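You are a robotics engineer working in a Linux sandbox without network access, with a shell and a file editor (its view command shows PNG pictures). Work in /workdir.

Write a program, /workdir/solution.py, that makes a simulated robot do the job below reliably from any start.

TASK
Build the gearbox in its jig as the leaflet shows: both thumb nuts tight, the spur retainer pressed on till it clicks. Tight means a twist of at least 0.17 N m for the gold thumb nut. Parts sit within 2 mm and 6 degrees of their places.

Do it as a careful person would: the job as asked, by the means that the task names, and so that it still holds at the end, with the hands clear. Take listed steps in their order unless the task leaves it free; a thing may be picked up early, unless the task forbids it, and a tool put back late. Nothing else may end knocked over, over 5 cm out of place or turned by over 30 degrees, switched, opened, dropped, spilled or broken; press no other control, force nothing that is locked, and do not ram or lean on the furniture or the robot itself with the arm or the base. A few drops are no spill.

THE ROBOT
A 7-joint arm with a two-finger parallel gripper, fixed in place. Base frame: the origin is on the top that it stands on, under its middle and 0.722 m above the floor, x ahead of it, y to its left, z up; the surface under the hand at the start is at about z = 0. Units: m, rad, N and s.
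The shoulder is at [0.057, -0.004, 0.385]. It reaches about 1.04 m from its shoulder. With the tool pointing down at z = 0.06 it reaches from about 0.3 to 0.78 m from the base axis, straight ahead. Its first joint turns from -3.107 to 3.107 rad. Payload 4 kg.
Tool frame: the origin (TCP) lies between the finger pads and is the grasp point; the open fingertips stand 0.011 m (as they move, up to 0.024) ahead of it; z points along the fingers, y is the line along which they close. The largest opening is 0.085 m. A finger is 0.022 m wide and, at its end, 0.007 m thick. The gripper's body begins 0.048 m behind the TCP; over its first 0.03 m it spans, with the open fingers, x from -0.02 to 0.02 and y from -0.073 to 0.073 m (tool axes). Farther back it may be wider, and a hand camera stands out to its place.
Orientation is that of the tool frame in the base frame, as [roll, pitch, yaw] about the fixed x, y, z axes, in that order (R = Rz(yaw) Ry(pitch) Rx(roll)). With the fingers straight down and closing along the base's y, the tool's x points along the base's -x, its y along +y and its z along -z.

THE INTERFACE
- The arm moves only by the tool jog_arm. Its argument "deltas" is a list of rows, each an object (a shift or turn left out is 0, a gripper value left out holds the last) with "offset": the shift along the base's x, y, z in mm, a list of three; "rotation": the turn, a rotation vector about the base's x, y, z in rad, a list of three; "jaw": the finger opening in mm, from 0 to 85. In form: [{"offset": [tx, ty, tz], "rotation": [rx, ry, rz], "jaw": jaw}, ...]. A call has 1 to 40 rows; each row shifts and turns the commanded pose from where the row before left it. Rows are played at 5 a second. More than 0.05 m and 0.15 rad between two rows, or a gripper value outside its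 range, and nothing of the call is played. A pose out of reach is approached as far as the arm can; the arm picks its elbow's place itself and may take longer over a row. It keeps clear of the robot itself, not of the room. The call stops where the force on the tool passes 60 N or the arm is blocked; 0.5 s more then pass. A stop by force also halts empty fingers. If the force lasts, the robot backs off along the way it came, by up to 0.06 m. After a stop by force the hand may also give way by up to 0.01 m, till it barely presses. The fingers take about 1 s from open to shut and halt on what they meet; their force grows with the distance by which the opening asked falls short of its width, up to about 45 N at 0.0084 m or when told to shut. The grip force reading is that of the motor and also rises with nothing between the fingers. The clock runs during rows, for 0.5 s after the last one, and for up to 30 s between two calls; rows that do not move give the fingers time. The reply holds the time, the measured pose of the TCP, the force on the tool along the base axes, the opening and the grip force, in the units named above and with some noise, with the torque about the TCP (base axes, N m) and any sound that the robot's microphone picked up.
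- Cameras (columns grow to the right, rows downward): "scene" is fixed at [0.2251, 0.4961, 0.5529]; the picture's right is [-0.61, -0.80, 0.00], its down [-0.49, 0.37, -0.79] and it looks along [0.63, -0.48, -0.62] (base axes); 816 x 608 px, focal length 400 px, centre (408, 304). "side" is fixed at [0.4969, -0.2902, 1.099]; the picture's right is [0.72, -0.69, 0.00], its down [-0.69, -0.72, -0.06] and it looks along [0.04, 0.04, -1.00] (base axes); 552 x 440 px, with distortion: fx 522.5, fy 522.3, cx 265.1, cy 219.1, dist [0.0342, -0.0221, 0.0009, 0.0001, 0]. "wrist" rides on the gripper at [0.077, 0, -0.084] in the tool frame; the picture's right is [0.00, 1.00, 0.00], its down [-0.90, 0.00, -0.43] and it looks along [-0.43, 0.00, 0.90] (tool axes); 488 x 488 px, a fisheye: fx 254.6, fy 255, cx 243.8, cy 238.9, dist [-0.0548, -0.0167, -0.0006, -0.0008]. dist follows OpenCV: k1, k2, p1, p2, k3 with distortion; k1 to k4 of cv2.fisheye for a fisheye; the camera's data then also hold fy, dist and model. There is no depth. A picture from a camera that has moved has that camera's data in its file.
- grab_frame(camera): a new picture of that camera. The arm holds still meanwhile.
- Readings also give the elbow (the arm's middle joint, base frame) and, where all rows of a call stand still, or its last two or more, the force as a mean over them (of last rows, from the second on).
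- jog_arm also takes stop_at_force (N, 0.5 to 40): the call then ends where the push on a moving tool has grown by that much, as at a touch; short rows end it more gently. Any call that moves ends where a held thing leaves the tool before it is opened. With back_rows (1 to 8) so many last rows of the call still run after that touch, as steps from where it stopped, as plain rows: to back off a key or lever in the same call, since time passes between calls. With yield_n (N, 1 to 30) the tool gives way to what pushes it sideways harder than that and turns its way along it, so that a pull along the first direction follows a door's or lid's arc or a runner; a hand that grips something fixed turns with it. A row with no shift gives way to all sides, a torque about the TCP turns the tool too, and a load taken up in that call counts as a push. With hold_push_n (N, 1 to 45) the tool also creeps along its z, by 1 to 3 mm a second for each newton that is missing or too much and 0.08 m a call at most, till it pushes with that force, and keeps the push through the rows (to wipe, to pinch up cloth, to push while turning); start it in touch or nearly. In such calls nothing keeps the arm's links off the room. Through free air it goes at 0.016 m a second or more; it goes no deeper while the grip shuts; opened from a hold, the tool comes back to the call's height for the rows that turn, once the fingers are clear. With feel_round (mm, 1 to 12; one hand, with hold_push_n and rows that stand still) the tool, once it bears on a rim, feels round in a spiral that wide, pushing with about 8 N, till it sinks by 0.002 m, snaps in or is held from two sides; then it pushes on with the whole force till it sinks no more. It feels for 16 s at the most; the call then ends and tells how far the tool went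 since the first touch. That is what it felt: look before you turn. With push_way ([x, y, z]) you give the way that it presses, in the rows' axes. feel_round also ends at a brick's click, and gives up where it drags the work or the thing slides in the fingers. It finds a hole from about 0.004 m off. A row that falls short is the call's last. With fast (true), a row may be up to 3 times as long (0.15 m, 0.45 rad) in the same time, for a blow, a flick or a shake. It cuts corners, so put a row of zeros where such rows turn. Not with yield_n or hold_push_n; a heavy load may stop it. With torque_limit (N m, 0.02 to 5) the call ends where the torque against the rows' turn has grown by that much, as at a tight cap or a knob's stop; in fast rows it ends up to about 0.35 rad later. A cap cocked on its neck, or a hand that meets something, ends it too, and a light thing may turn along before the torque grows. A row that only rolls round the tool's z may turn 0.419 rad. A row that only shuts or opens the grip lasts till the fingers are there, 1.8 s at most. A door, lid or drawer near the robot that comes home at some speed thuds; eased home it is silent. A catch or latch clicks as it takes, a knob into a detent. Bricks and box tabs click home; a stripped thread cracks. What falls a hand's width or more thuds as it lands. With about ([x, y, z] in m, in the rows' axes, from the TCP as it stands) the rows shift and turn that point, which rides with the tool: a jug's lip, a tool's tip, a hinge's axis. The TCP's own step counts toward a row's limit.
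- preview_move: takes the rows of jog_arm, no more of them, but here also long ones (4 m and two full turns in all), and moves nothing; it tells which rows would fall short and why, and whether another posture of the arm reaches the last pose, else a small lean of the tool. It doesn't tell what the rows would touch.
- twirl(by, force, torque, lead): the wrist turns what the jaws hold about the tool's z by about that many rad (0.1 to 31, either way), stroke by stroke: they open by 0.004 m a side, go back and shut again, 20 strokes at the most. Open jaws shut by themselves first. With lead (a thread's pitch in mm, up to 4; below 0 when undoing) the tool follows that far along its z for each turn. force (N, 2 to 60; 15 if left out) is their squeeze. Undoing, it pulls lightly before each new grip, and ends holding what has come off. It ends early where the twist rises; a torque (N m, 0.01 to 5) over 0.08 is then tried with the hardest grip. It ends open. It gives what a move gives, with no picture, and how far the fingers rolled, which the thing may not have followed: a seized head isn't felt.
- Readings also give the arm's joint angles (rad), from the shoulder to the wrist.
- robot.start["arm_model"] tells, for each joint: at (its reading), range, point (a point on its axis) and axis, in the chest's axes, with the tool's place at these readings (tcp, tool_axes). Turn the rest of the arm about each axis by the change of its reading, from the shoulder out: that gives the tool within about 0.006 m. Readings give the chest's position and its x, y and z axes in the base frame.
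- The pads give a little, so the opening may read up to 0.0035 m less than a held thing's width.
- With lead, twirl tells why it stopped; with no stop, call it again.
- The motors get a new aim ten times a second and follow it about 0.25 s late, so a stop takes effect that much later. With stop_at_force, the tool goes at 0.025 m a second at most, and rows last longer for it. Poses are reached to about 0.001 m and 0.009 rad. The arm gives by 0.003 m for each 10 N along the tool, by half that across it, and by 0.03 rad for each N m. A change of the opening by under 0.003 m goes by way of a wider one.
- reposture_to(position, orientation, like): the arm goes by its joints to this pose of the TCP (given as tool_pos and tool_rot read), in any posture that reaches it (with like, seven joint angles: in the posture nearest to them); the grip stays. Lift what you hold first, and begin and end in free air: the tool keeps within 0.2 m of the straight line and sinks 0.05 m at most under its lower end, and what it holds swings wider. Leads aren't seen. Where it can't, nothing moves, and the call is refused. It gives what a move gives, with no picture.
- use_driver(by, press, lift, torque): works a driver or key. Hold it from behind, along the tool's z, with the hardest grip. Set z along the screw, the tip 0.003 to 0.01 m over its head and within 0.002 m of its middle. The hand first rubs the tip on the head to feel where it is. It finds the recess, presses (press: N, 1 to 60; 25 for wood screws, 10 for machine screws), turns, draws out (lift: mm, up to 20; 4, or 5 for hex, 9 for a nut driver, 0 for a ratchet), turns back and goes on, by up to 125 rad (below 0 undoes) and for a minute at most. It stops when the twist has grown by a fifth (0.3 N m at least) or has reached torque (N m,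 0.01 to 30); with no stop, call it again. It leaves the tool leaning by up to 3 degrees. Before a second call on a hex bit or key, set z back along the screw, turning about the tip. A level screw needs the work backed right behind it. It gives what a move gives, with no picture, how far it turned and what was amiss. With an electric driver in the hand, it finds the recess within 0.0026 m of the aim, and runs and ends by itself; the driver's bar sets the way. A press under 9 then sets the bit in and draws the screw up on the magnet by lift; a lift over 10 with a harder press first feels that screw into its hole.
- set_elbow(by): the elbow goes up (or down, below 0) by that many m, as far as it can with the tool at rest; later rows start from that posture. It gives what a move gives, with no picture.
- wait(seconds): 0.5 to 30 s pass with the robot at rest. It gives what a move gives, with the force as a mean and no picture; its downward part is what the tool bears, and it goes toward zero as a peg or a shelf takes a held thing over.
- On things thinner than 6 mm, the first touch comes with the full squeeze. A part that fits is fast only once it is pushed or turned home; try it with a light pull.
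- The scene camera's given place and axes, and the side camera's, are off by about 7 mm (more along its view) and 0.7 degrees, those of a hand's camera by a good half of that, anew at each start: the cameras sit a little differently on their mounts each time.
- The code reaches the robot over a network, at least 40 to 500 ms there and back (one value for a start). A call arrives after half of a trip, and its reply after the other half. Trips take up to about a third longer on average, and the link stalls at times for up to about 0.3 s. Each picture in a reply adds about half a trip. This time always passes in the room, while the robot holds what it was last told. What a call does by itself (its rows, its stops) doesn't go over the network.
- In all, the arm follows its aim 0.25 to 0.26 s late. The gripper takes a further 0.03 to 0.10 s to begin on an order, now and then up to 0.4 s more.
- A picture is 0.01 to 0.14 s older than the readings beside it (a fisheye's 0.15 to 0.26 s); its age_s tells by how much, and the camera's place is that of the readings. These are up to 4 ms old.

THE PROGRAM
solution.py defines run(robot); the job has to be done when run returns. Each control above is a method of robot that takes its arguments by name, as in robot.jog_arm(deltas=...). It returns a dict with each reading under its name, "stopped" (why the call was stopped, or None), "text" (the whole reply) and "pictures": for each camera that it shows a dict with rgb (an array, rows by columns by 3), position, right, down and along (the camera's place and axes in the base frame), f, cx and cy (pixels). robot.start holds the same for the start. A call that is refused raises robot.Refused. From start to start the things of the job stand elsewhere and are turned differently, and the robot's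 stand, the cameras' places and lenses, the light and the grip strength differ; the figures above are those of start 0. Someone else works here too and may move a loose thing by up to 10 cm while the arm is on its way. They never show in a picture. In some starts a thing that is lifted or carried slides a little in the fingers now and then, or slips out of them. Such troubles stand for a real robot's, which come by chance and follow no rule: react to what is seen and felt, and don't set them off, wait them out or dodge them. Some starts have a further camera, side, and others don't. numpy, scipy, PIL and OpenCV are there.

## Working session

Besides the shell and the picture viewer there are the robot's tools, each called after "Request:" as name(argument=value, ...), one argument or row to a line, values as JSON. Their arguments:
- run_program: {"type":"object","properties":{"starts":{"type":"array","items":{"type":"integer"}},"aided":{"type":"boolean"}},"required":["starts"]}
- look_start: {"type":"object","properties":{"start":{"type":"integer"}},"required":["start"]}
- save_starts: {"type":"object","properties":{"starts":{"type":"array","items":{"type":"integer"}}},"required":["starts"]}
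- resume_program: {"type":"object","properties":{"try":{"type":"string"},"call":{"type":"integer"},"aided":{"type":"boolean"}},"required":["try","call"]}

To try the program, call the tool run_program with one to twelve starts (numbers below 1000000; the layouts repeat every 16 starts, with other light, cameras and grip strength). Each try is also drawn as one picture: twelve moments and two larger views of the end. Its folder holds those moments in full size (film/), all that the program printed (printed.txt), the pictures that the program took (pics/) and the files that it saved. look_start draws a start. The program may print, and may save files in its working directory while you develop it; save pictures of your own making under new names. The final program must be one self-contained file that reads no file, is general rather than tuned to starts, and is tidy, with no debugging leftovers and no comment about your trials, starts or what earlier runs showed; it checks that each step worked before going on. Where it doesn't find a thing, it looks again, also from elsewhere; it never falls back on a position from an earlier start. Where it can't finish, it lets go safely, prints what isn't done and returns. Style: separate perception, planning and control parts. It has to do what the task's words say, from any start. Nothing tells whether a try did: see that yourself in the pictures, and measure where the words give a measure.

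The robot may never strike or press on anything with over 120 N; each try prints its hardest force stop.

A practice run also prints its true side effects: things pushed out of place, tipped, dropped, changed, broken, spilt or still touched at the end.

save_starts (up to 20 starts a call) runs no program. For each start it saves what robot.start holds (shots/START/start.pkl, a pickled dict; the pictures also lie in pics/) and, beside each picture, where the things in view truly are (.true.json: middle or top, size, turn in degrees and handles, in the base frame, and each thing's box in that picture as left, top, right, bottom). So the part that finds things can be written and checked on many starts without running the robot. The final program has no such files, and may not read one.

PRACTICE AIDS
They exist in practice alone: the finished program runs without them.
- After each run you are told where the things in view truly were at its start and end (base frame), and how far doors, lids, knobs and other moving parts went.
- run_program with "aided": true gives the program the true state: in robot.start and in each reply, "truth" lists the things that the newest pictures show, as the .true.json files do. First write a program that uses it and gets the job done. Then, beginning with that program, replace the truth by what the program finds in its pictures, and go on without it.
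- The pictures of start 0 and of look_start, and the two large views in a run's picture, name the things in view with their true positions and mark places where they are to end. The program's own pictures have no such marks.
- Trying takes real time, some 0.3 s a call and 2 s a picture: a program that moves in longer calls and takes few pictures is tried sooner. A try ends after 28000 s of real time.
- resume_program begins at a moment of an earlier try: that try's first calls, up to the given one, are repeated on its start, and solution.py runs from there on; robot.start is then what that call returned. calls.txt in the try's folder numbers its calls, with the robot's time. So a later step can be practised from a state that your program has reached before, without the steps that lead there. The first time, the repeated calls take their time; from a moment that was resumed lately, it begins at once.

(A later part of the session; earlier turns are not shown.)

Request:
run_program(
  starts=[48,50,52,54,55,56,57,58,59,60,62,63],
  aided=true,
)

```text
start 48: the program ran to its end; ended at 1376 s after 673 calls; force stops 0; side effects: none; picture: runs/017_start48/film.png
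truly, at the start (base frame, m): gearbox case middle [0.661, -0.125, 0.026], turned -28.0 degrees; small red bearing middle [0.529, -0.005, 0.004], turned -92.0 degrees; large blue bearing middle [0.34, -0.088, 0.004], turned 179.0 degrees; small red bearing middle [0.347, -0.026, 0.004], turned -150.0 degrees; large blue bearing middle [0.495, -0.24, 0.004], turned 83.0 degrees; idler pin middle [0.583, -0.036, 0.011], turned -126.0 degrees; top shaft middle [0.72, -0.465, 0.031], turned -32.0 degrees; differential gear middle [0.716, -0.358, 0.021], turned -55.0 degrees; idler gear middle [0.617, -0.43, 0.006], turned 4.0 degrees; gearbox cover middle [0.447, 0.082, 0.016], turned -50.0 degrees; slipper plate middle [0.591, -0.317, 0.004], turned -59.0 degrees; yellow spur gear middle [0.749, -0.269, 0.004], turned 108.0 degrees; gold thumb nut middle [0.553, -0.442, 0.006], turned -175.0 degrees; gold thumb nut middle [0.991, -0.21, 0.006], turned 83.0 degrees; spur retainer middle [0.423, -0.093, 0.007], turned -64.0 degrees; gearbox leaflet middle [0.802, 0.038, 0.133], turned -39.0 degrees
truly, at the end (base frame, m): gearbox case middle [0.592, -0.174, 0.038], turned -45.0 degrees; small red bearing middle [0.568, -0.15, 0.025], turned -96.0 degrees; large blue bearing middle [0.615, -0.197, 0.052], turned -147.0 degrees; small red bearing middle [0.568, -0.15, 0.052], turned -151.0 degrees; large blue bearing middle [0.615, -0.197, 0.025], turned 84.0 degrees; idler pin middle [0.587, -0.169, 0.032], turned -131.0 degrees; top shaft middle [0.568, -0.15, 0.052], turned -31.0 degrees; differential gear middle [0.615, -0.197, 0.042], turned -96.0 degrees; idler gear middle [0.587, -0.169, 0.035], turned -46.0 degrees; gearbox cover middle [0.592, -0.174,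 0.036], turned -45.0 degrees; slipper plate middle [0.568, -0.15, 0.06], turned -35.0 degrees; yellow spur gear middle [0.568, -0.15, 0.068], turned 103.0 degrees; gold thumb nut middle [0.647, -0.228, 0.054], turned 152.0 degrees; gold thumb nut middle [0.537, -0.12, 0.054], turned 38.0 degrees; spur retainer middle [0.568, -0.15, 0.079], turned -65.0 degrees; gearbox leaflet middle [0.802, 0.038, 0.133], turned -39.0 degrees
gearbox case: it slipped out of the fingers
gearbox cover: the gearbox cover is not where it was seen
large blue bearing: it slipped out of the fingers
The gearbox is built.

start 50: the program ran to its end; ended at 1390 s after 658 calls; force stops 0; side effects: none; picture: runs/017_start50/film.png
truly, at the start (base frame, m): gearbox case middle [0.65, -0.198, 0.026], turned -24.0 degrees; small red bearing middle [0.395, -0.243, 0.004], turned 91.0 degrees; large blue bearing middle [0.299, -0.196, 0.004], turned -94.0 degrees; small red bearing middle [0.309, -0.395, 0.004], turned -169.0 degrees; large blue bearing middle [0.424, -0.192, 0.004], turned 33.0 degrees; top shaft middle [0.634, -0.52, 0.031], turned 56.0 degrees; differential gear middle [0.801, -0.468, 0.021], turned 52.0 degrees; idler gear middle [0.623, -0.456, 0.006], turned 59.0 degrees; gearbox cover middle [0.472, -0.047, 0.016], turned 148.0 degrees; slipper plate middle [0.849, -0.533, 0.004], turned 36.0 degrees; yellow spur gear middle [0.525, -0.488, 0.004], turned 135.0 degrees; gold thumb nut middle [0.498, -0.336, 0.006], turned -115.0 degrees; gold thumb nut middle [0.725, -0.34, 0.006], turned 11.0 degrees; spur retainer middle [0.433, -0.368, 0.007], turned -147.0 degrees; gearbox leaflet middle [0.843, -0.121, 0.133], turned -44.0 degrees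; new rotor middle [0.318, 0.057, 0.057], turned -45.0 degrees
truly, at the end (base frame, m): gearbox case middle [0.591, -0.315, 0.038], turned -45.0 degrees; small red bearing middle [0.566, -0.292, 0.025], turned 45.0 degrees; large blue bearing middle [0.614, -0.338, 0.052], turned -55.0 degrees; small red bearing middle [0.567, -0.292, 0.052], turned -165.0 degrees; large blue bearing middle [0.614, -0.338, 0.025], turned 10.0 degrees; top shaft middle [0.566, -0.292, 0.052], turned 62.0 degrees; differential gear middle [0.614, -0.338, 0.042], turned 54.0 degrees; idler gear middle [0.586, -0.311, 0.035], turned 128.0 degrees; gearbox cover middle [0.591, -0.315, 0.036], turned -45.0 degrees; slipper plate middle [0.566, -0.292, 0.06], turned -132.0 degrees; yellow spur gear middle [0.566, -0.292, 0.068], turned 132.0 degrees; gold thumb nut middle [0.646, -0.369, 0.054], turned 167.0 degrees; gold thumb nut middle [0.536, -0.261, 0.054], turned -49.0 degrees; spur retainer middle [0.566, -0.292, 0.079], turned -141.0 degrees; gearbox leaflet middle [0.843, -0.121, 0.133], turned -44.0 degrees
large blue bearing: the large blue bearing is not where it was seen
The gearbox is built.

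start 52: the program ran to its end; ended at 1697 s after 674 calls; force stops 0; side effects: none; picture: runs/017_start52/film.png
truly, at the start (base frame, m): gearbox case middle [0.561, 0.056, 0.026], turned -36.0 degrees; small red bearing middle [0.351, 0.067, 0.004], turned -34.0 degrees; large blue bearing middle [0.637, -0.04, 0.004], turned -27.0 degrees; small red bearing middle [0.493, -0.193, 0.004], turned 66.0 degrees; large blue bearing middle [0.365, -0.195, 0.004], turned 106.0 degrees; idler pin middle [0.85, -0.145, 0.011], turned -158.0 degrees; top shaft middle [0.427, -0.163, 0.031], turned -137.0 degrees; differential gear middle [0.65, -0.059, 0.021], turned 43.0 degrees; idler gear middle [0.705, -0.337, 0.006], turned -17.0 degrees; gearbox cover middle [0.392, 0.191, 0.016], turned 97.0 degrees; slipper plate middle [0.407, -0.011, 0.004], turned 11.0 degrees; yellow spur gear middle [0.541, -0.326, 0.004], turned 85.0 degrees; gold thumb nut middle [0.744, -0.262, 0.006], turned -178.0 degrees; gold thumb nut middle [0.674, -0.222, 0.006], turned 110.0 degrees; spur retainer middle [0.222, -0.162, 0.007], turned 120.0 degrees; gearbox leaflet middle [0.761, 0.104, 0.133], turned -48.0 degrees
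truly, at the end (base frame, m): gearbox case middle [0.521, -0.103, 0.038], turned -45.0 degrees; small red bearing middle [0.497, -0.079, 0.052], turned -25.0 degrees; large blue bearing middle [0.545, -0.126, 0.052], turned -28.0 degrees; small red bearing middle [0.497, -0.08, 0.025], turned 105.0 degrees; large blue bearing middle [0.545, -0.127, 0.025], turned 115.0 degrees; idler pin middle [0.516, -0.098, 0.032], turned 168.0 degrees; top shaft middle [0.497, -0.079, 0.052], turned -133.0 degrees; differential gear middle [0.545, -0.126, 0.042], turned 4.0 degrees; idler gear middle [0.516, -0.099, 0.035], turned -42.0 degrees; gearbox cover middle [0.521, -0.103, 0.036], turned -45.0 degrees; slipper plate middle [0.497, -0.079, 0.06], turned 14.0 degrees; yellow spur gear middle [0.497, -0.079, 0.068], turned 119.0 degrees; gold thumb nut middle [0.467, -0.049, 0.054], turned 160.0 degrees; gold thumb nut middle [0.576, -0.158, 0.054], turned 43.0 degrees; spur retainer middle [0.497, -0.079, 0.079], turned 125.0 degrees; gearbox leaflet middle [0.761, 0.104, 0.133], turned -48.0 degrees
The gearbox is built.

start 54: the program ran to its end; ended at 1371 s after 601 calls; force stops 0; side effects: none; picture: runs/017_start54/film.png
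truly, at the start (base frame, m): gearbox case middle [0.332, -0.467, 0.026], turned -87.0 degrees; small red bearing middle [-0.028, -0.384, 0.004], turned 115.0 degrees; large blue bearing middle [0.276, -0.274, 0.004], turned -149.0 degrees; small red bearing middle [0.266, -0.41, 0.004], turned -175.0 degrees; large blue bearing middle [-0.002, -0.315, 0.004], turned 174.0 degrees; idler pin middle [0.177, -0.843, 0.011], turned -134.0 degrees; top shaft middle [0.262, -0.521, 0.031], turned 139.0 degrees; differential gear middle [0.417, -0.764, 0.021], turned -92.0 degrees; idler gear middle [0.243, -0.782, 0.006], turned -93.0 degrees; gearbox cover middle [0.184, -0.263, 0.016], turned 109.0 degrees; slipper plate middle [0.127, -0.777, 0.004], turned 63.0 degrees; yellow spur gear middle [-0.003, -0.515, 0.004], turned 41.0 degrees; gold thumb nut middle [0.095, -0.517, 0.006], turned 61.0 degrees; gold thumb nut middle [0.179, -0.675, 0.006], turned 158.0 degrees; spur retainer middle [0.048, -0.403, 0.007], turned 156.0 degrees
truly, at the end (base frame, m): gearbox case middle [0.194, -0.491, 0.038], turned -91.0 degrees; small red bearing middle [0.195, -0.457, 0.052], turned 119.0 degrees; large blue bearing middle [0.194, -0.523, 0.025], turned -172.0 degrees; small red bearing middle [0.195, -0.457, 0.025], turned 143.0 degrees; large blue bearing middle [0.194, -0.524, 0.052], turned 170.0 degrees; idler pin middle [0.195, -0.484, 0.032], turned -138.0 degrees; top shaft middle [0.195, -0.457, 0.052], turned 133.0 degrees; differential gear middle [0.194, -0.523, 0.042], turned -124.0 degrees; idler gear middle [0.195, -0.484, 0.035], turned -89.0 degrees; gearbox cover middle [0.195, -0.491, 0.036], turned -91.0 degrees; slipper plate middle [0.195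, -0.457, 0.06], turned 64.0 degrees; yellow spur gear middle [0.195, -0.457, 0.068], turned 44.0 degrees; gold thumb nut middle [0.193, -0.568, 0.054], turned 77.0 degrees; gold thumb nut middle [0.196, -0.414, 0.054], turned 135.0 degrees; spur retainer middle [0.195, -0.457, 0.079], turned 154.0 degrees; gearbox leaflet middle [0.492, -0.496, 0.133], turned -90.0 degrees
The gearbox is built.

start 55: the program ran to its end; ended at 1315 s after 608 calls; force stops 0; side effects: none; picture: runs/017_start55/film.png
truly, at the start (base frame, m): gearbox case middle [0.493, 0.397, 0.026], turned -18.0 degrees; small red bearing middle [0.372, 0.183, 0.004], turned 116.0 degrees; large blue bearing middle [0.472, 0.216, 0.004], turned 136.0 degrees; small red bearing middle [0.152, 0.302, 0.004], turned 105.0 degrees; large blue bearing middle [0.221, 0.303, 0.004], turned -149.0 degrees; idler pin middle [0.324, 0.399, 0.011], turned -125.0 degrees; top shaft middle [0.771, 0.208, 0.031], turned 30.0 degrees; differential gear middle [0.681, 0.095, 0.021], turned 63.0 degrees; idler gear middle [0.626, 0.349, 0.006], turned -80.0 degrees; gearbox cover middle [0.248, 0.466, 0.016], turned 2.0 degrees; slipper plate middle [0.655, 0.232, 0.004], turned 33.0 degrees; yellow spur gear middle [0.784, 0.389, 0.004], turned 38.0 degrees; gold thumb nut middle [0.563, 0.152, 0.006], turned -67.0 degrees; gold thumb nut middle [0.706, 0.341, 0.006], turned 95.0 degrees; spur retainer middle [0.292, 0.124, 0.007], turned 158.0 degrees; gearbox leaflet middle [0.457, 0.61, 0.133], turned 0.0 degrees
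truly, at the end (base frame, m): gearbox case middle [0.441, 0.295, 0.038], turned -1.0 degrees; small red bearing middle [0.406, 0.295, 0.025], turned 138.0 degrees; large blue bearing middle [0.473, 0.294, 0.025], turned 152.0 degrees; small red bearing middle [0.406, 0.295, 0.052], turned 101.0 degrees; large blue bearing middle [0.473, 0.294, 0.052], turned -128.0 degrees; top shaft middle [0.406, 0.295, 0.052], turned 33.0 degrees; differential gear middle [0.473, 0.293, 0.042], turned 20.0 degrees; idler gear middle [0.433, 0.295, 0.035], turned -145.0 degrees; gearbox cover middle [0.44, 0.294, 0.036], turned -1.0 degrees; slipper plate middle [0.406, 0.295, 0.06], turned 35.0 degrees; yellow spur gear middle [0.406, 0.295, 0.068], turned 49.0 degrees; gold thumb nut middle [0.518, 0.294, 0.054], turned -77.0 degrees; gold thumb nut middle [0.364, 0.296, 0.054], turned 68.0 degrees; spur retainer middle [0.406, 0.295, 0.079], turned 160.0 degrees; gearbox leaflet middle [0.457, 0.61, 0.133], turned 0.0 degrees
The gearbox is built.

start 56: the program ran to its end; ended at 1766 s after 696 calls; force stops 1, the hardest at 60 N; side effects: none; picture: runs/017_start56/film.png
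truly, at the start (base frame, m): gearbox case middle [0.361, 0.323, 0.026], turned 0.0 degrees; small red bearing middle [0.406, 0.045, 0.004], turned 154.0 degrees; large blue bearing middle [0.239, 0.094, 0.004], turned 164.0 degrees; small red bearing middle [0.336, -0.027, 0.004], turned -112.0 degrees; large blue bearing middle [0.272, 0.218, 0.004], turned -109.0 degrees; top shaft middle [0.753, 0.124, 0.031], turned 57.0 degrees; differential gear middle [0.675, 0.033, 0.021], turned -62.0 degrees; idler gear middle [0.463, 0.058, 0.006], turned -72.0 degrees; gearbox cover middle [0.159, 0.318, 0.016], turned 151.0 degrees; slipper plate middle [0.773, 0.407, 0.004], turned 6.0 degrees; yellow spur gear middle [0.691, 0.2, 0.004], turned -38.0 degrees; gold thumb nut middle [0.503, 0.296, 0.006], turned -171.0 degrees; gold thumb nut middle [0.624, 0.225, 0.006], turned 72.0 degrees; spur retainer middle [0.398, 0.097, 0.007], turned -73.0 degrees
truly, at the end (base frame, m): gearbox case middle [0.441, 0.195, 0.038], turned 0.0 degrees; small red bearing middle [0.407, 0.195, 0.025], turned 150.0 degrees; large blue bearing middle [0.474, 0.195, 0.052], turned 166.0 degrees; small red bearing middle [0.407, 0.195, 0.052], turned -108.0 degrees; large blue bearing middle [0.474, 0.195, 0.025], turned -108.0 degrees; top shaft middle [0.407, 0.195, 0.052], turned 71.0 degrees; differential gear middle [0.474, 0.195, 0.042], turned -109.0 degrees; idler gear middle [0.434, 0.194, 0.035], turned -122.0 degrees; gearbox cover middle [0.441, 0.195, 0.036], turned 0.0 degrees; slipper plate middle [0.407, 0.195, 0.06], turned 6.0 degrees; yellow spur gear middle [0.407, 0.195, 0.068], turned 4.0 degrees; gold thumb nut middle [0.518, 0.194, 0.054], turned 145.0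 degrees; gold thumb nut middle [0.364, 0.195, 0.054], turned 52.0 degrees; spur retainer middle [0.407, 0.195, 0.079], turned -82.0 degrees; gearbox leaflet middle [0.478, 0.483, 0.133], turned -2.0 degrees
large blue bearing: the fingers did not get hold of it
large blue bearing: the fingers did not get hold of it
large blue bearing: it slipped out of the fingers
The gearbox is built.

start 57: the program ran to its end; ended at 1688 s after 724 calls; force stops 0; side effects: none; picture: runs/017_start57/film.png
truly, at the start (base frame, m): gearbox case middle [0.419, 0.238, 0.026], turned 112.0 degrees; small red bearing middle [0.357, 0.465, 0.004], turned -78.0 degrees; large blue bearing middle [0.163, 0.197, 0.004], turned 128.0 degrees; small red bearing middle [0.138, 0.417, 0.004], turned 151.0 degrees; large blue bearing middle [0.18, 0.324, 0.004], turned 105.0 degrees; idler pin middle [0.221, 0.181, 0.011], turned 67.0 degrees; top shaft middle [0.329, -0.019, 0.008], turned 93.0 degrees; differential gear middle [0.299, 0.087, 0.021], turned -3.0 degrees; idler gear middle [0.133, 0.13, 0.006], turned 138.0 degrees; gearbox cover middle [0.381, 0.561, 0.016], turned -27.0 degrees; slipper plate middle [0.225, 0.061, 0.004], turned 40.0 degrees; yellow spur gear middle [0.251, -0.065, 0.004], turned 16.0 degrees; gold thumb nut middle [0.354, 0.085, 0.006], turned -124.0 degrees; gold thumb nut middle [0.176, -0.028, 0.006], turned -144.0 degrees; spur retainer middle [0.192, 0.379, 0.007], turned -108.0 degrees; new rotor middle [0.365, 0.715, 0.057], turned -90.0 degrees
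truly, at the end (base frame, m): gearbox case middle [0.296, 0.258, 0.038], turned -90.0 degrees; small red bearing middle [0.296, 0.292, 0.025], turned -123.0 degrees; large blue bearing middle [0.296, 0.226, 0.052], turned 148.0 degrees; small red bearing middle [0.296, 0.292, 0.052], turned 156.0 degrees; large blue bearing middle [0.296, 0.226, 0.025], turned 79.0 degrees; top shaft middle [0.296, 0.293, 0.052], turned 103.0 degrees; differential gear middle [0.296, 0.226, 0.042], turned -28.0 degrees; idler gear middle [0.296, 0.265, 0.035], turned -173.0 degrees; gearbox cover middle [0.296, 0.258, 0.036], turned -90.0 degrees; slipper plate middle [0.296, 0.292, 0.06], turned 42.0 degrees; yellow spur gear middle [0.296, 0.293, 0.068], turned 6.0 degrees; gold thumb nut middle [0.296, 0.181, 0.054], turned 140.0 degrees; gold thumb nut middle [0.295, 0.335, 0.054], turned -148.0 degrees; spur retainer middle [0.296, 0.293, 0.079], turned -109.0 degrees; gearbox leaflet middle [0.609, 0.259, 0.133], turned -88.0 degrees
gearbox cover: it slipped out of the fingers
large blue bearing: it slipped out of the fingers
The gearbox is built.

start 58: the program ran to its end; ended at 1529 s after 619 calls; force stops 0; side effects: none; picture: runs/017_start58/film.png
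truly, at the start (base frame, m): gearbox case middle [0.524, -0.088, 0.026], turned -134.0 degrees; small red bearing middle [0.469, 0.168, 0.004], turned 175.0 degrees; large blue bearing middle [0.586, 0.088, 0.004], turned -158.0 degrees; small red bearing middle [0.282, 0.113, 0.004], turned -178.0 degrees; large blue bearing middle [0.583, 0.244, 0.004], turned -121.0 degrees; idler pin middle [0.502, 0.067, 0.011], turned 163.0 degrees; top shaft middle [0.259, -0.365, 0.031], turned 48.0 degrees; differential gear middle [0.211, -0.189, 0.021], turned -41.0 degrees; idler gear middle [0.258, -0.017, 0.006], turned 56.0 degrees; gearbox cover middle [0.451, 0.308, 0.016], turned 51.0 degrees; slipper plate middle [0.415, 0.145, 0.004], turned -123.0 degrees; yellow spur gear middle [0.179, -0.255, 0.004], turned -135.0 degrees; gold thumb nut middle [0.273, -0.12, 0.006], turned -148.0 degrees; gold thumb nut middle [0.472, -0.219, 0.006], turned 39.0 degrees; spur retainer middle [0.482, 0.099, 0.007], turned -145.0 degrees; gearbox leaflet middle [0.617, -0.256, 0.133], turned -134.0 degrees
truly, at the end (base frame, m): gearbox case middle [0.392, -0.026, 0.038], turned -134.0 degrees; small red bearing middle [0.416, -0.001, 0.052], turned 170.0 degrees; large blue bearing middle [0.369, -0.049, 0.025], turned -174.0 degrees; small red bearing middle [0.416, -0.001, 0.025], turned -155.0 degrees; large blue bearing middle [0.37, -0.049, 0.052], turned -125.0 degrees; top shaft middle [0.416, -0.001, 0.052], turned 52.0 degrees; differential gear middle [0.369, -0.049, 0.042], turned -38.0 degrees; idler gear middle [0.396, -0.021, 0.035], turned 107.0 degrees; gearbox cover middle [0.392, -0.025, 0.036], turned -134.0 degrees; slipper plate middle [0.416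, -0.001, 0.06], turned -145.0 degrees; yellow spur gear middle [0.416, -0.001, 0.068], turned -140.0 degrees; gold thumb nut middle [0.446, 0.03, 0.054], turned -153.0 degrees; gold thumb nut middle [0.338, -0.081, 0.054], turned 19.0 degrees; spur retainer middle [0.416, -0.001, 0.079], turned -146.0 degrees; gearbox leaflet middle [0.617, -0.256, 0.133], turned -134.0 degrees
The gearbox is built.

start 59: the program ran to its end; ended at 1577 s after 681 calls; force stops 0; side effects: none; picture: runs/017_start59/film.png
truly, at the start (base frame, m): gearbox case middle [0.686, -0.074, 0.026], turned 144.0 degrees; small red bearing middle [0.42, -0.257, 0.004], turned -83.0 degrees; large blue bearing middle [0.48, -0.049, 0.004], turned -93.0 degrees; small red bearing middle [0.396, -0.187, 0.004], turned 162.0 degrees; large blue bearing middle [0.572, -0.278, 0.004], turned 88.0 degrees; idler pin middle [0.859, -0.386, 0.011], turned 108.0 degrees; top shaft middle [0.534, -0.316, 0.031], turned -5.0 degrees; differential gear middle [0.719, -0.308, 0.021], turned 49.0 degrees; idler gear middle [0.893, -0.411, 0.006], turned -47.0 degrees; gearbox cover middle [0.537, 0.077, 0.016], turned -61.0 degrees; slipper plate middle [0.822, -0.461, 0.004], turned 163.0 degrees; yellow spur gear middle [0.794, -0.327, 0.004], turned 124.0 degrees; gold thumb nut middle [0.567, -0.384, 0.006], turned -35.0 degrees; gold thumb nut middle [0.747, -0.437, 0.006], turned 48.0 degrees; spur retainer middle [0.423, -0.029, 0.007], turned -105.0 degrees
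truly, at the end (base frame, m): gearbox case middle [0.626, -0.21, 0.038], turned -46.0 degrees; small red bearing middle [0.602, -0.185, 0.025], turned -100.0 degrees; large blue bearing middle [0.649, -0.233, 0.052], turned -87.0 degrees; small red bearing middle [0.603, -0.185, 0.052], turned 167.0 degrees; large blue bearing middle [0.649, -0.234, 0.025], turned 84.0 degrees; idler pin middle [0.621, -0.204, 0.032], turned 106.0 degrees; top shaft middle [0.602, -0.185, 0.052], turned -3.0 degrees; differential gear middle [0.649, -0.233, 0.042], turned 54.0 degrees; idler gear middle [0.621, -0.204, 0.035], turned -52.0 degrees; gearbox cover middle [0.626, -0.209, 0.036], turned -46.0 degrees; slipper plate middle [0.602, -0.185, 0.06], turned 167.0 degrees; yellow spur gear middle [0.602, -0.184, 0.068], turned 129.0 degrees; gold thumb nut middle [0.68, -0.265, 0.054], turned -77.0 degrees; gold thumb nut middle [0.572, -0.154, 0.054], turned 37.0 degrees; spur retainer middle [0.602, -0.185, 0.079], turned -100.0 degrees; gearbox leaflet middle [0.845, 0.023, 0.133], turned -46.0 degrees
small red bearing: the small red bearing is not where it was seen
The gearbox is built.

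start 60: the program ran to its end; ended at 1337 s after 621 calls; force stops 0; side effects: none; picture: runs/017_start60/film.png
truly, at the start (base frame, m): gearbox case middle [0.324, -0.536, 0.026], turned 66.0 degrees; small red bearing middle [0.215, -0.338, 0.004], turned -32.0 degrees; large blue bearing middle [0.368, -0.304, 0.004], turned 29.0 degrees; small red bearing middle [0.293, -0.296, 0.004], turned 62.0 degrees; large blue bearing middle [0.136, -0.352, 0.004], turned -79.0 degrees; idler pin middle [0.142, -0.488, 0.011], turned 77.0 degrees; top shaft middle [0.273, -0.349, 0.031], turned -147.0 degrees; differential gear middle [0.031, -0.759, 0.021], turned -160.0 degrees; idler gear middle [0.256, -0.824, 0.006], turned -141.0 degrees; gearbox cover middle [-0.001, -0.41, 0.016], turned -79.0 degrees; slipper plate middle [0.107, -0.759, 0.004], turned -107.0 degrees; yellow spur gear middle [0.042, -0.609, 0.004], turned 39.0 degrees; gold thumb nut middle [0.131, -0.816, 0.006], turned 47.0 degrees; gold thumb nut middle [0.075, -0.463, 0.006], turned -18.0 degrees; spur retainer middle [0.234, -0.269, 0.007], turned 18.0 degrees; gearbox leaflet middle [0.511, -0.49, 0.133], turned -88.0 degrees
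truly, at the end (base frame, m): gearbox case middle [0.194, -0.542, 0.038], turned -90.0 degrees; small red bearing middle [0.194, -0.508, 0.025], turned 5.0 degrees; large blue bearing middle [0.194, -0.574, 0.052], turned 27.0 degrees; small red bearing middle [0.194, -0.508, 0.052], turned 60.0 degrees; large blue bearing middle [0.194, -0.575, 0.025], turned -39.0 degrees; idler pin middle [0.194, -0.534, 0.032], turned 87.0 degrees; top shaft middle [0.194, -0.508, 0.052], turned -144.0 degrees; differential gear middle [0.194, -0.574, 0.042], turned -158.0 degrees; idler gear middle [0.194, -0.534, 0.035], turned -145.0 degrees; gearbox cover middle [0.194, -0.542, 0.036], turned -90.0 degrees; slipper plate middle [0.194, -0.508, 0.06], turned -107.0 degrees; yellow spur gear middle [0.194, -0.508, 0.068], turned 35.0 degrees; gold thumb nut middle [0.195, -0.465, 0.054], turned 43.0 degrees; gold thumb nut middle [0.194, -0.619, 0.054], turned -89.0 degrees; spur retainer middle [0.194, -0.508, 0.079], turned 43.0 degrees; gearbox leaflet middle [0.511, -0.49, 0.133], turned -88.0 degrees
The gearbox is built.

start 62: the program ran to its end; ended at 1294 s after 586 calls; force stops 0; side effects: none; picture: runs/017_start62/film.png
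truly, at the start (base frame, m): gearbox case middle [0.684, -0.064, 0.026], turned -44.0 degrees; small red bearing middle [0.365, -0.296, 0.004], turned 61.0 degrees; large blue bearing middle [0.717, -0.275, 0.004], turned -126.0 degrees; small red bearing middle [0.403, 0.014, 0.004], turned 129.0 degrees; large blue bearing middle [0.409, -0.083, 0.004], turned 87.0 degrees; idler pin middle [0.453, -0.298, 0.011], turned 4.0 degrees; top shaft middle [0.545, -0.495, 0.031], turned 116.0 degrees; differential gear middle [0.788, -0.324, 0.021], turned 17.0 degrees; idler gear middle [0.68, -0.333, 0.006], turned 109.0 degrees; gearbox cover middle [0.51, 0.078, 0.016], turned -178.0 degrees; slipper plate middle [0.824, -0.448, 0.004], turned -128.0 degrees; yellow spur gear middle [0.697, -0.436, 0.004], turned -134.0 degrees; gold thumb nut middle [0.49, -0.27, 0.006], turned 112.0 degrees; gold thumb nut middle [0.463, -0.222, 0.006], turned 79.0 degrees; spur retainer middle [0.28, -0.168, 0.007], turned 145.0 degrees; new rotor middle [0.318, 0.198, 0.057], turned -45.0 degrees
truly, at the end (base frame, m): gearbox case middle [0.592, -0.175, 0.038], turned -46.0 degrees; small red bearing middle [0.568, -0.15, 0.025], turned 42.0 degrees; large blue bearing middle [0.615, -0.198, 0.025], turned -135.0 degrees; small red bearing middle [0.568, -0.15, 0.052], turned 127.0 degrees; large blue bearing middle [0.615, -0.198, 0.052], turned 57.0 degrees; top shaft middle [0.568, -0.15, 0.052], turned 117.0 degrees; differential gear middle [0.615, -0.198, 0.042], turned -8.0 degrees; idler gear middle [0.587, -0.17, 0.035], turned 59.0 degrees; gearbox cover middle [0.592, -0.174, 0.036], turned -46.0 degrees; slipper plate middle [0.568, -0.15, 0.06], turned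 -123.0 degrees; yellow spur gear middle [0.568, -0.15, 0.068], turned -135.0 degrees; gold thumb nut middle [0.538, -0.12, 0.054], turned 87.0 degrees; gold thumb nut middle [0.645, -0.23, 0.054], turned 82.0 degrees; spur retainer middle [0.568, -0.15, 0.079], turned 147.0 degrees; gearbox leaflet middle [0.791, 0.081, 0.133], turned -44.0 degrees
The gearbox is built.

start 63: the program ran to its end; ended at 1454 s after 646 calls; force stops 0; side effects: none; picture: runs/017_start63/film.png
truly, at the start (base frame, m): gearbox case middle [0.587, -0.019, 0.026], turned -49.0 degrees; small red bearing middle [0.529, -0.288, 0.004], turned 146.0 degrees; large blue bearing middle [0.303, -0.021, 0.004], turned -91.0 degrees; small red bearing middle [0.731, -0.061, 0.004], turned 88.0 degrees; large blue bearing middle [0.379, 0.01, 0.004], turned 52.0 degrees; idler pin middle [0.429, -0.184, 0.011], turned 178.0 degrees; top shaft middle [0.413, -0.272, 0.031], turned -133.0 degrees; differential gear middle [0.67, -0.218, 0.021], turned 155.0 degrees; idler gear middle [0.785, -0.341, 0.006], turned -115.0 degrees; gearbox cover middle [0.238, -0.171, 0.016], turned 105.0 degrees; slipper plate middle [0.456, -0.001, 0.004], turned 38.0 degrees; yellow spur gear middle [0.476, -0.243, 0.004], turned 19.0 degrees; gold thumb nut middle [0.717, -0.444, 0.006], turned -144.0 degrees; gold thumb nut middle [0.644, -0.382, 0.006], turned -34.0 degrees; spur retainer middle [0.377, -0.092, 0.007], turned 135.0 degrees
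truly, at the end (base frame, m): gearbox case middle [0.556, -0.139, 0.038], turned -45.0 degrees; small red bearing middle [0.532, -0.115, 0.025], turned 156.0 degrees; large blue bearing middle [0.58, -0.163, 0.052], turned -93.0 degrees; small red bearing middle [0.532, -0.115, 0.052], turned 91.0 degrees; large blue bearing middle [0.58, -0.163, 0.025], turned 65.0 degrees; idler pin middle [0.551, -0.134, 0.032], turned 179.0 degrees; top shaft middle [0.533, -0.115, 0.052], turned -128.0 degrees; differential gear middle [0.58, -0.163, 0.042], turned 160.0 degrees; idler gear middle [0.551, -0.135, 0.035], turned -84.0 degrees; gearbox cover middle [0.557, -0.139, 0.036], turned -45.0 degrees; slipper plate middle [0.532, -0.115, 0.06], turned 35.0 degrees; yellow spur gear middle [0.532, -0.115, 0.068], turned 66.0 degrees; gold thumb nut middle [0.502, -0.085, 0.054], turned -133.0 degrees; gold thumb nut middle [0.611, -0.193, 0.054], turned -33.0 degrees; spur retainer middle [0.533, -0.115, 0.079], turned 138.0 degrees; gearbox leaflet middle [0.84, 0.026, 0.133], turned -46.0 degrees
The gearbox is built.
```

```bash
cd /workdir; cat dev/scan.py; python3 dev/scan.py 017 | cut -c1-230
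```

```text
# near misses of a run: python3 dev/scan.py 015
import sys,glob,re,numpy as np
for f in sorted(glob.glob(f'/workdir/runs/{sys.argv[1]}_start*/log.txt'),key=lambda f:int(re.findall(r'start(\d+)',f)[0])):
    out=[]; step='map'; seen=set()
    for l in open(f):
        m=None
        if '=====' in l: step=l.split()[2]
        elif '!!' in l: m=l.split('!!')[1].strip().split(': ')[-1][:28]
        elif 'feel_round' in l: m='feel'
        elif 'SLID' in l and 'open 0.' not in l: m='slid'+re.sub(r'\s+',' ',re.search(r'\[.*\] tilt \d+',l).group())
        elif 'held #' in l and 'swing 0' not in l: m=re.search(r'swing \d+',l).group()
        elif 'creep False' in l or 'REFUSED' in l or 'place shift' in l: m=re.sub(r'\s+',' ',l[7:48])
        elif 'gearbox #' in l and float(re.search(r' s(-?[\d.]+)',l).group(1))<.36: m='gb'+re.search(r' s(-?[\d.]+)',l).group()
        elif ('refit' in l) and 'True' in l and 'ERR' in l:
            e=np.array(re.search(r'ERR \[(.*?)\]',l).group(1).split(),float); s=float(re.search(r' s(-?[\d.]+) at',l).group(1))
            if np.hypot(*e[:2])>1.6 or abs(e[2])>1.4 or s<.3: m=f"{l.split()[3][:5]} s{s} {e}"
        elif 'inspect' in l and 'False' in l: m='insF'
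        if m: out.append(f'{step}:{m}')
    print(re.findall(r'start(\d+)',f)[0],' | '.join(f'{o} x{out.count(o)}' if out.count(o)>1 else o for o in dict.fromkeys(out)))
48 0:it slipped out of the finger | 2:feel | 6: place shift [-0.5 -0.4 0. ]  | 7:insF | 7:the gearbox cover is not whe | 9:slid[ 0.5 -0.2 1.8] tilt 0 | 9:feel | 10:it slipped out of the finger | 14:The gearbox is built.
50 10: place shift [0.3 0.7 0. ]  x2 | 10:insF | 10:the large blue bearing is no | 11: place shift [ 0.9 -0.3 0. ]  | 11:feel | 12: place shift [-0. -1. 0.]  x2 | 13: place shift [ 0.5 -0.4 0. ]  | 13:feel | 14:The gearbox is buil
52 map:insF | 0:feel | 1:feel | 2:feel | 7:slid[-1. 0.8 1. ] tilt 3 | 7:feel | 7:slid[ 0.8 0.1 -1.4] tilt 0 | 8:feel | 10:insF | 10: place shift [ 1.1 -0. 0. ]  | 11: place shift [ 0.1 -1.2 0. ]  | 11:feel | 14: place shift [ 0.6 
54 2:feel | 3:slid[ 0.5 0.1 -3.3] tilt 2 | 3:feel | 4:feel | 7:feel | 12: place shift [-0.1 -0.6 0. ]  | 13: place shift [-0.3 -1.1 0. ]  | 14:The gearbox is built.
55 2:feel | 4: place shift [ 0.6 -0.7 0. ]  | 6:check s0.44 [-0.9  1.4 -0.2] | 7:feel | 10: place shift [0.4 0.7 0. ]  | 10:feel | 14:The gearbox is built.
56 1:feel x2 | 1:check s0.54 [-0.3 -0.1 -2. ] | 4: place shift [0.6 0.2 0. ]  | 6:slid[-0.4 0.3 -2.2] tilt 0 | 6:feel | 7:feel | 8:slid[-0.5 0.6 -3.2] tilt 0 | 8:feel | 10:the fingers did not get hold x2 | 10:slid[-0.4 -0.3 3.9] t
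57 2:feel | 6:confi s0.52 [1.1 0.5 1.5] | 6:slid[-0.1 0.1 1.6] tilt 99 | 6:confi s0.6 [-0.4  0.8  1.5] | 6:slid[-1.4 -0.5 -0.6] tilt 99 | 7:it slipped out of the finger | 7:insF | 7:slid[-0.1 0.3 2.8] tilt 4 | 7:swing 4 | 7:slid[ 
58 0:feel | 2:feel | 4: place shift [-0.6 -0.4 0. ]  | 7:slid[-1.5 0.9 0.6] tilt 0 | 10: place shift [-0.5 -0.5 0. ]  | 10:feel | 11: place shift [-1.3 -0.1 0. ]  | 12: place shift [-0.6 -0.3 0. ]  | 13: place shift [-1. -0.4 0. ]
59 0:feel | 0:slid[-0.7 -0.3 -1.5] tilt 0 | 4: place shift [0.6 0.4 0. ]  | 5:feel | 7:feel | 8:feel | 9:feel | 10: place shift [-0.4 -1.1 0. ]  | 11: place shift [-0.8 -0.2 0. ]  x2 | 11:insF | 11:the small red bearing is not | 1
60 3:check s0.54 [-0.7 -1.5 -0.3] | 4: place shift [-0.1 -0.7 0. ]  | 5:feel | 7:slid[-0.7 0.1 1.7] tilt 3 | 7:swing 2 | 8:feel | 11:slid[-0. -1. 2.3] tilt 0 | 11:feel | 12: place shift [-0.3 -0.6 0. ]  | 14:The gearbox is built.
62 2:feel | 10: place shift [-0.9 -1.2 0. ]  | 10:feel | 11: place shift [-0.1 -0.9 0. ]  | 11:feel | 14:The gearbox is built.
63 2:feel | 9:slid[ 0.1 0.3 -2.2] tilt 0 | 9:feel | 10:feel | 14:The gearbox is built.
```

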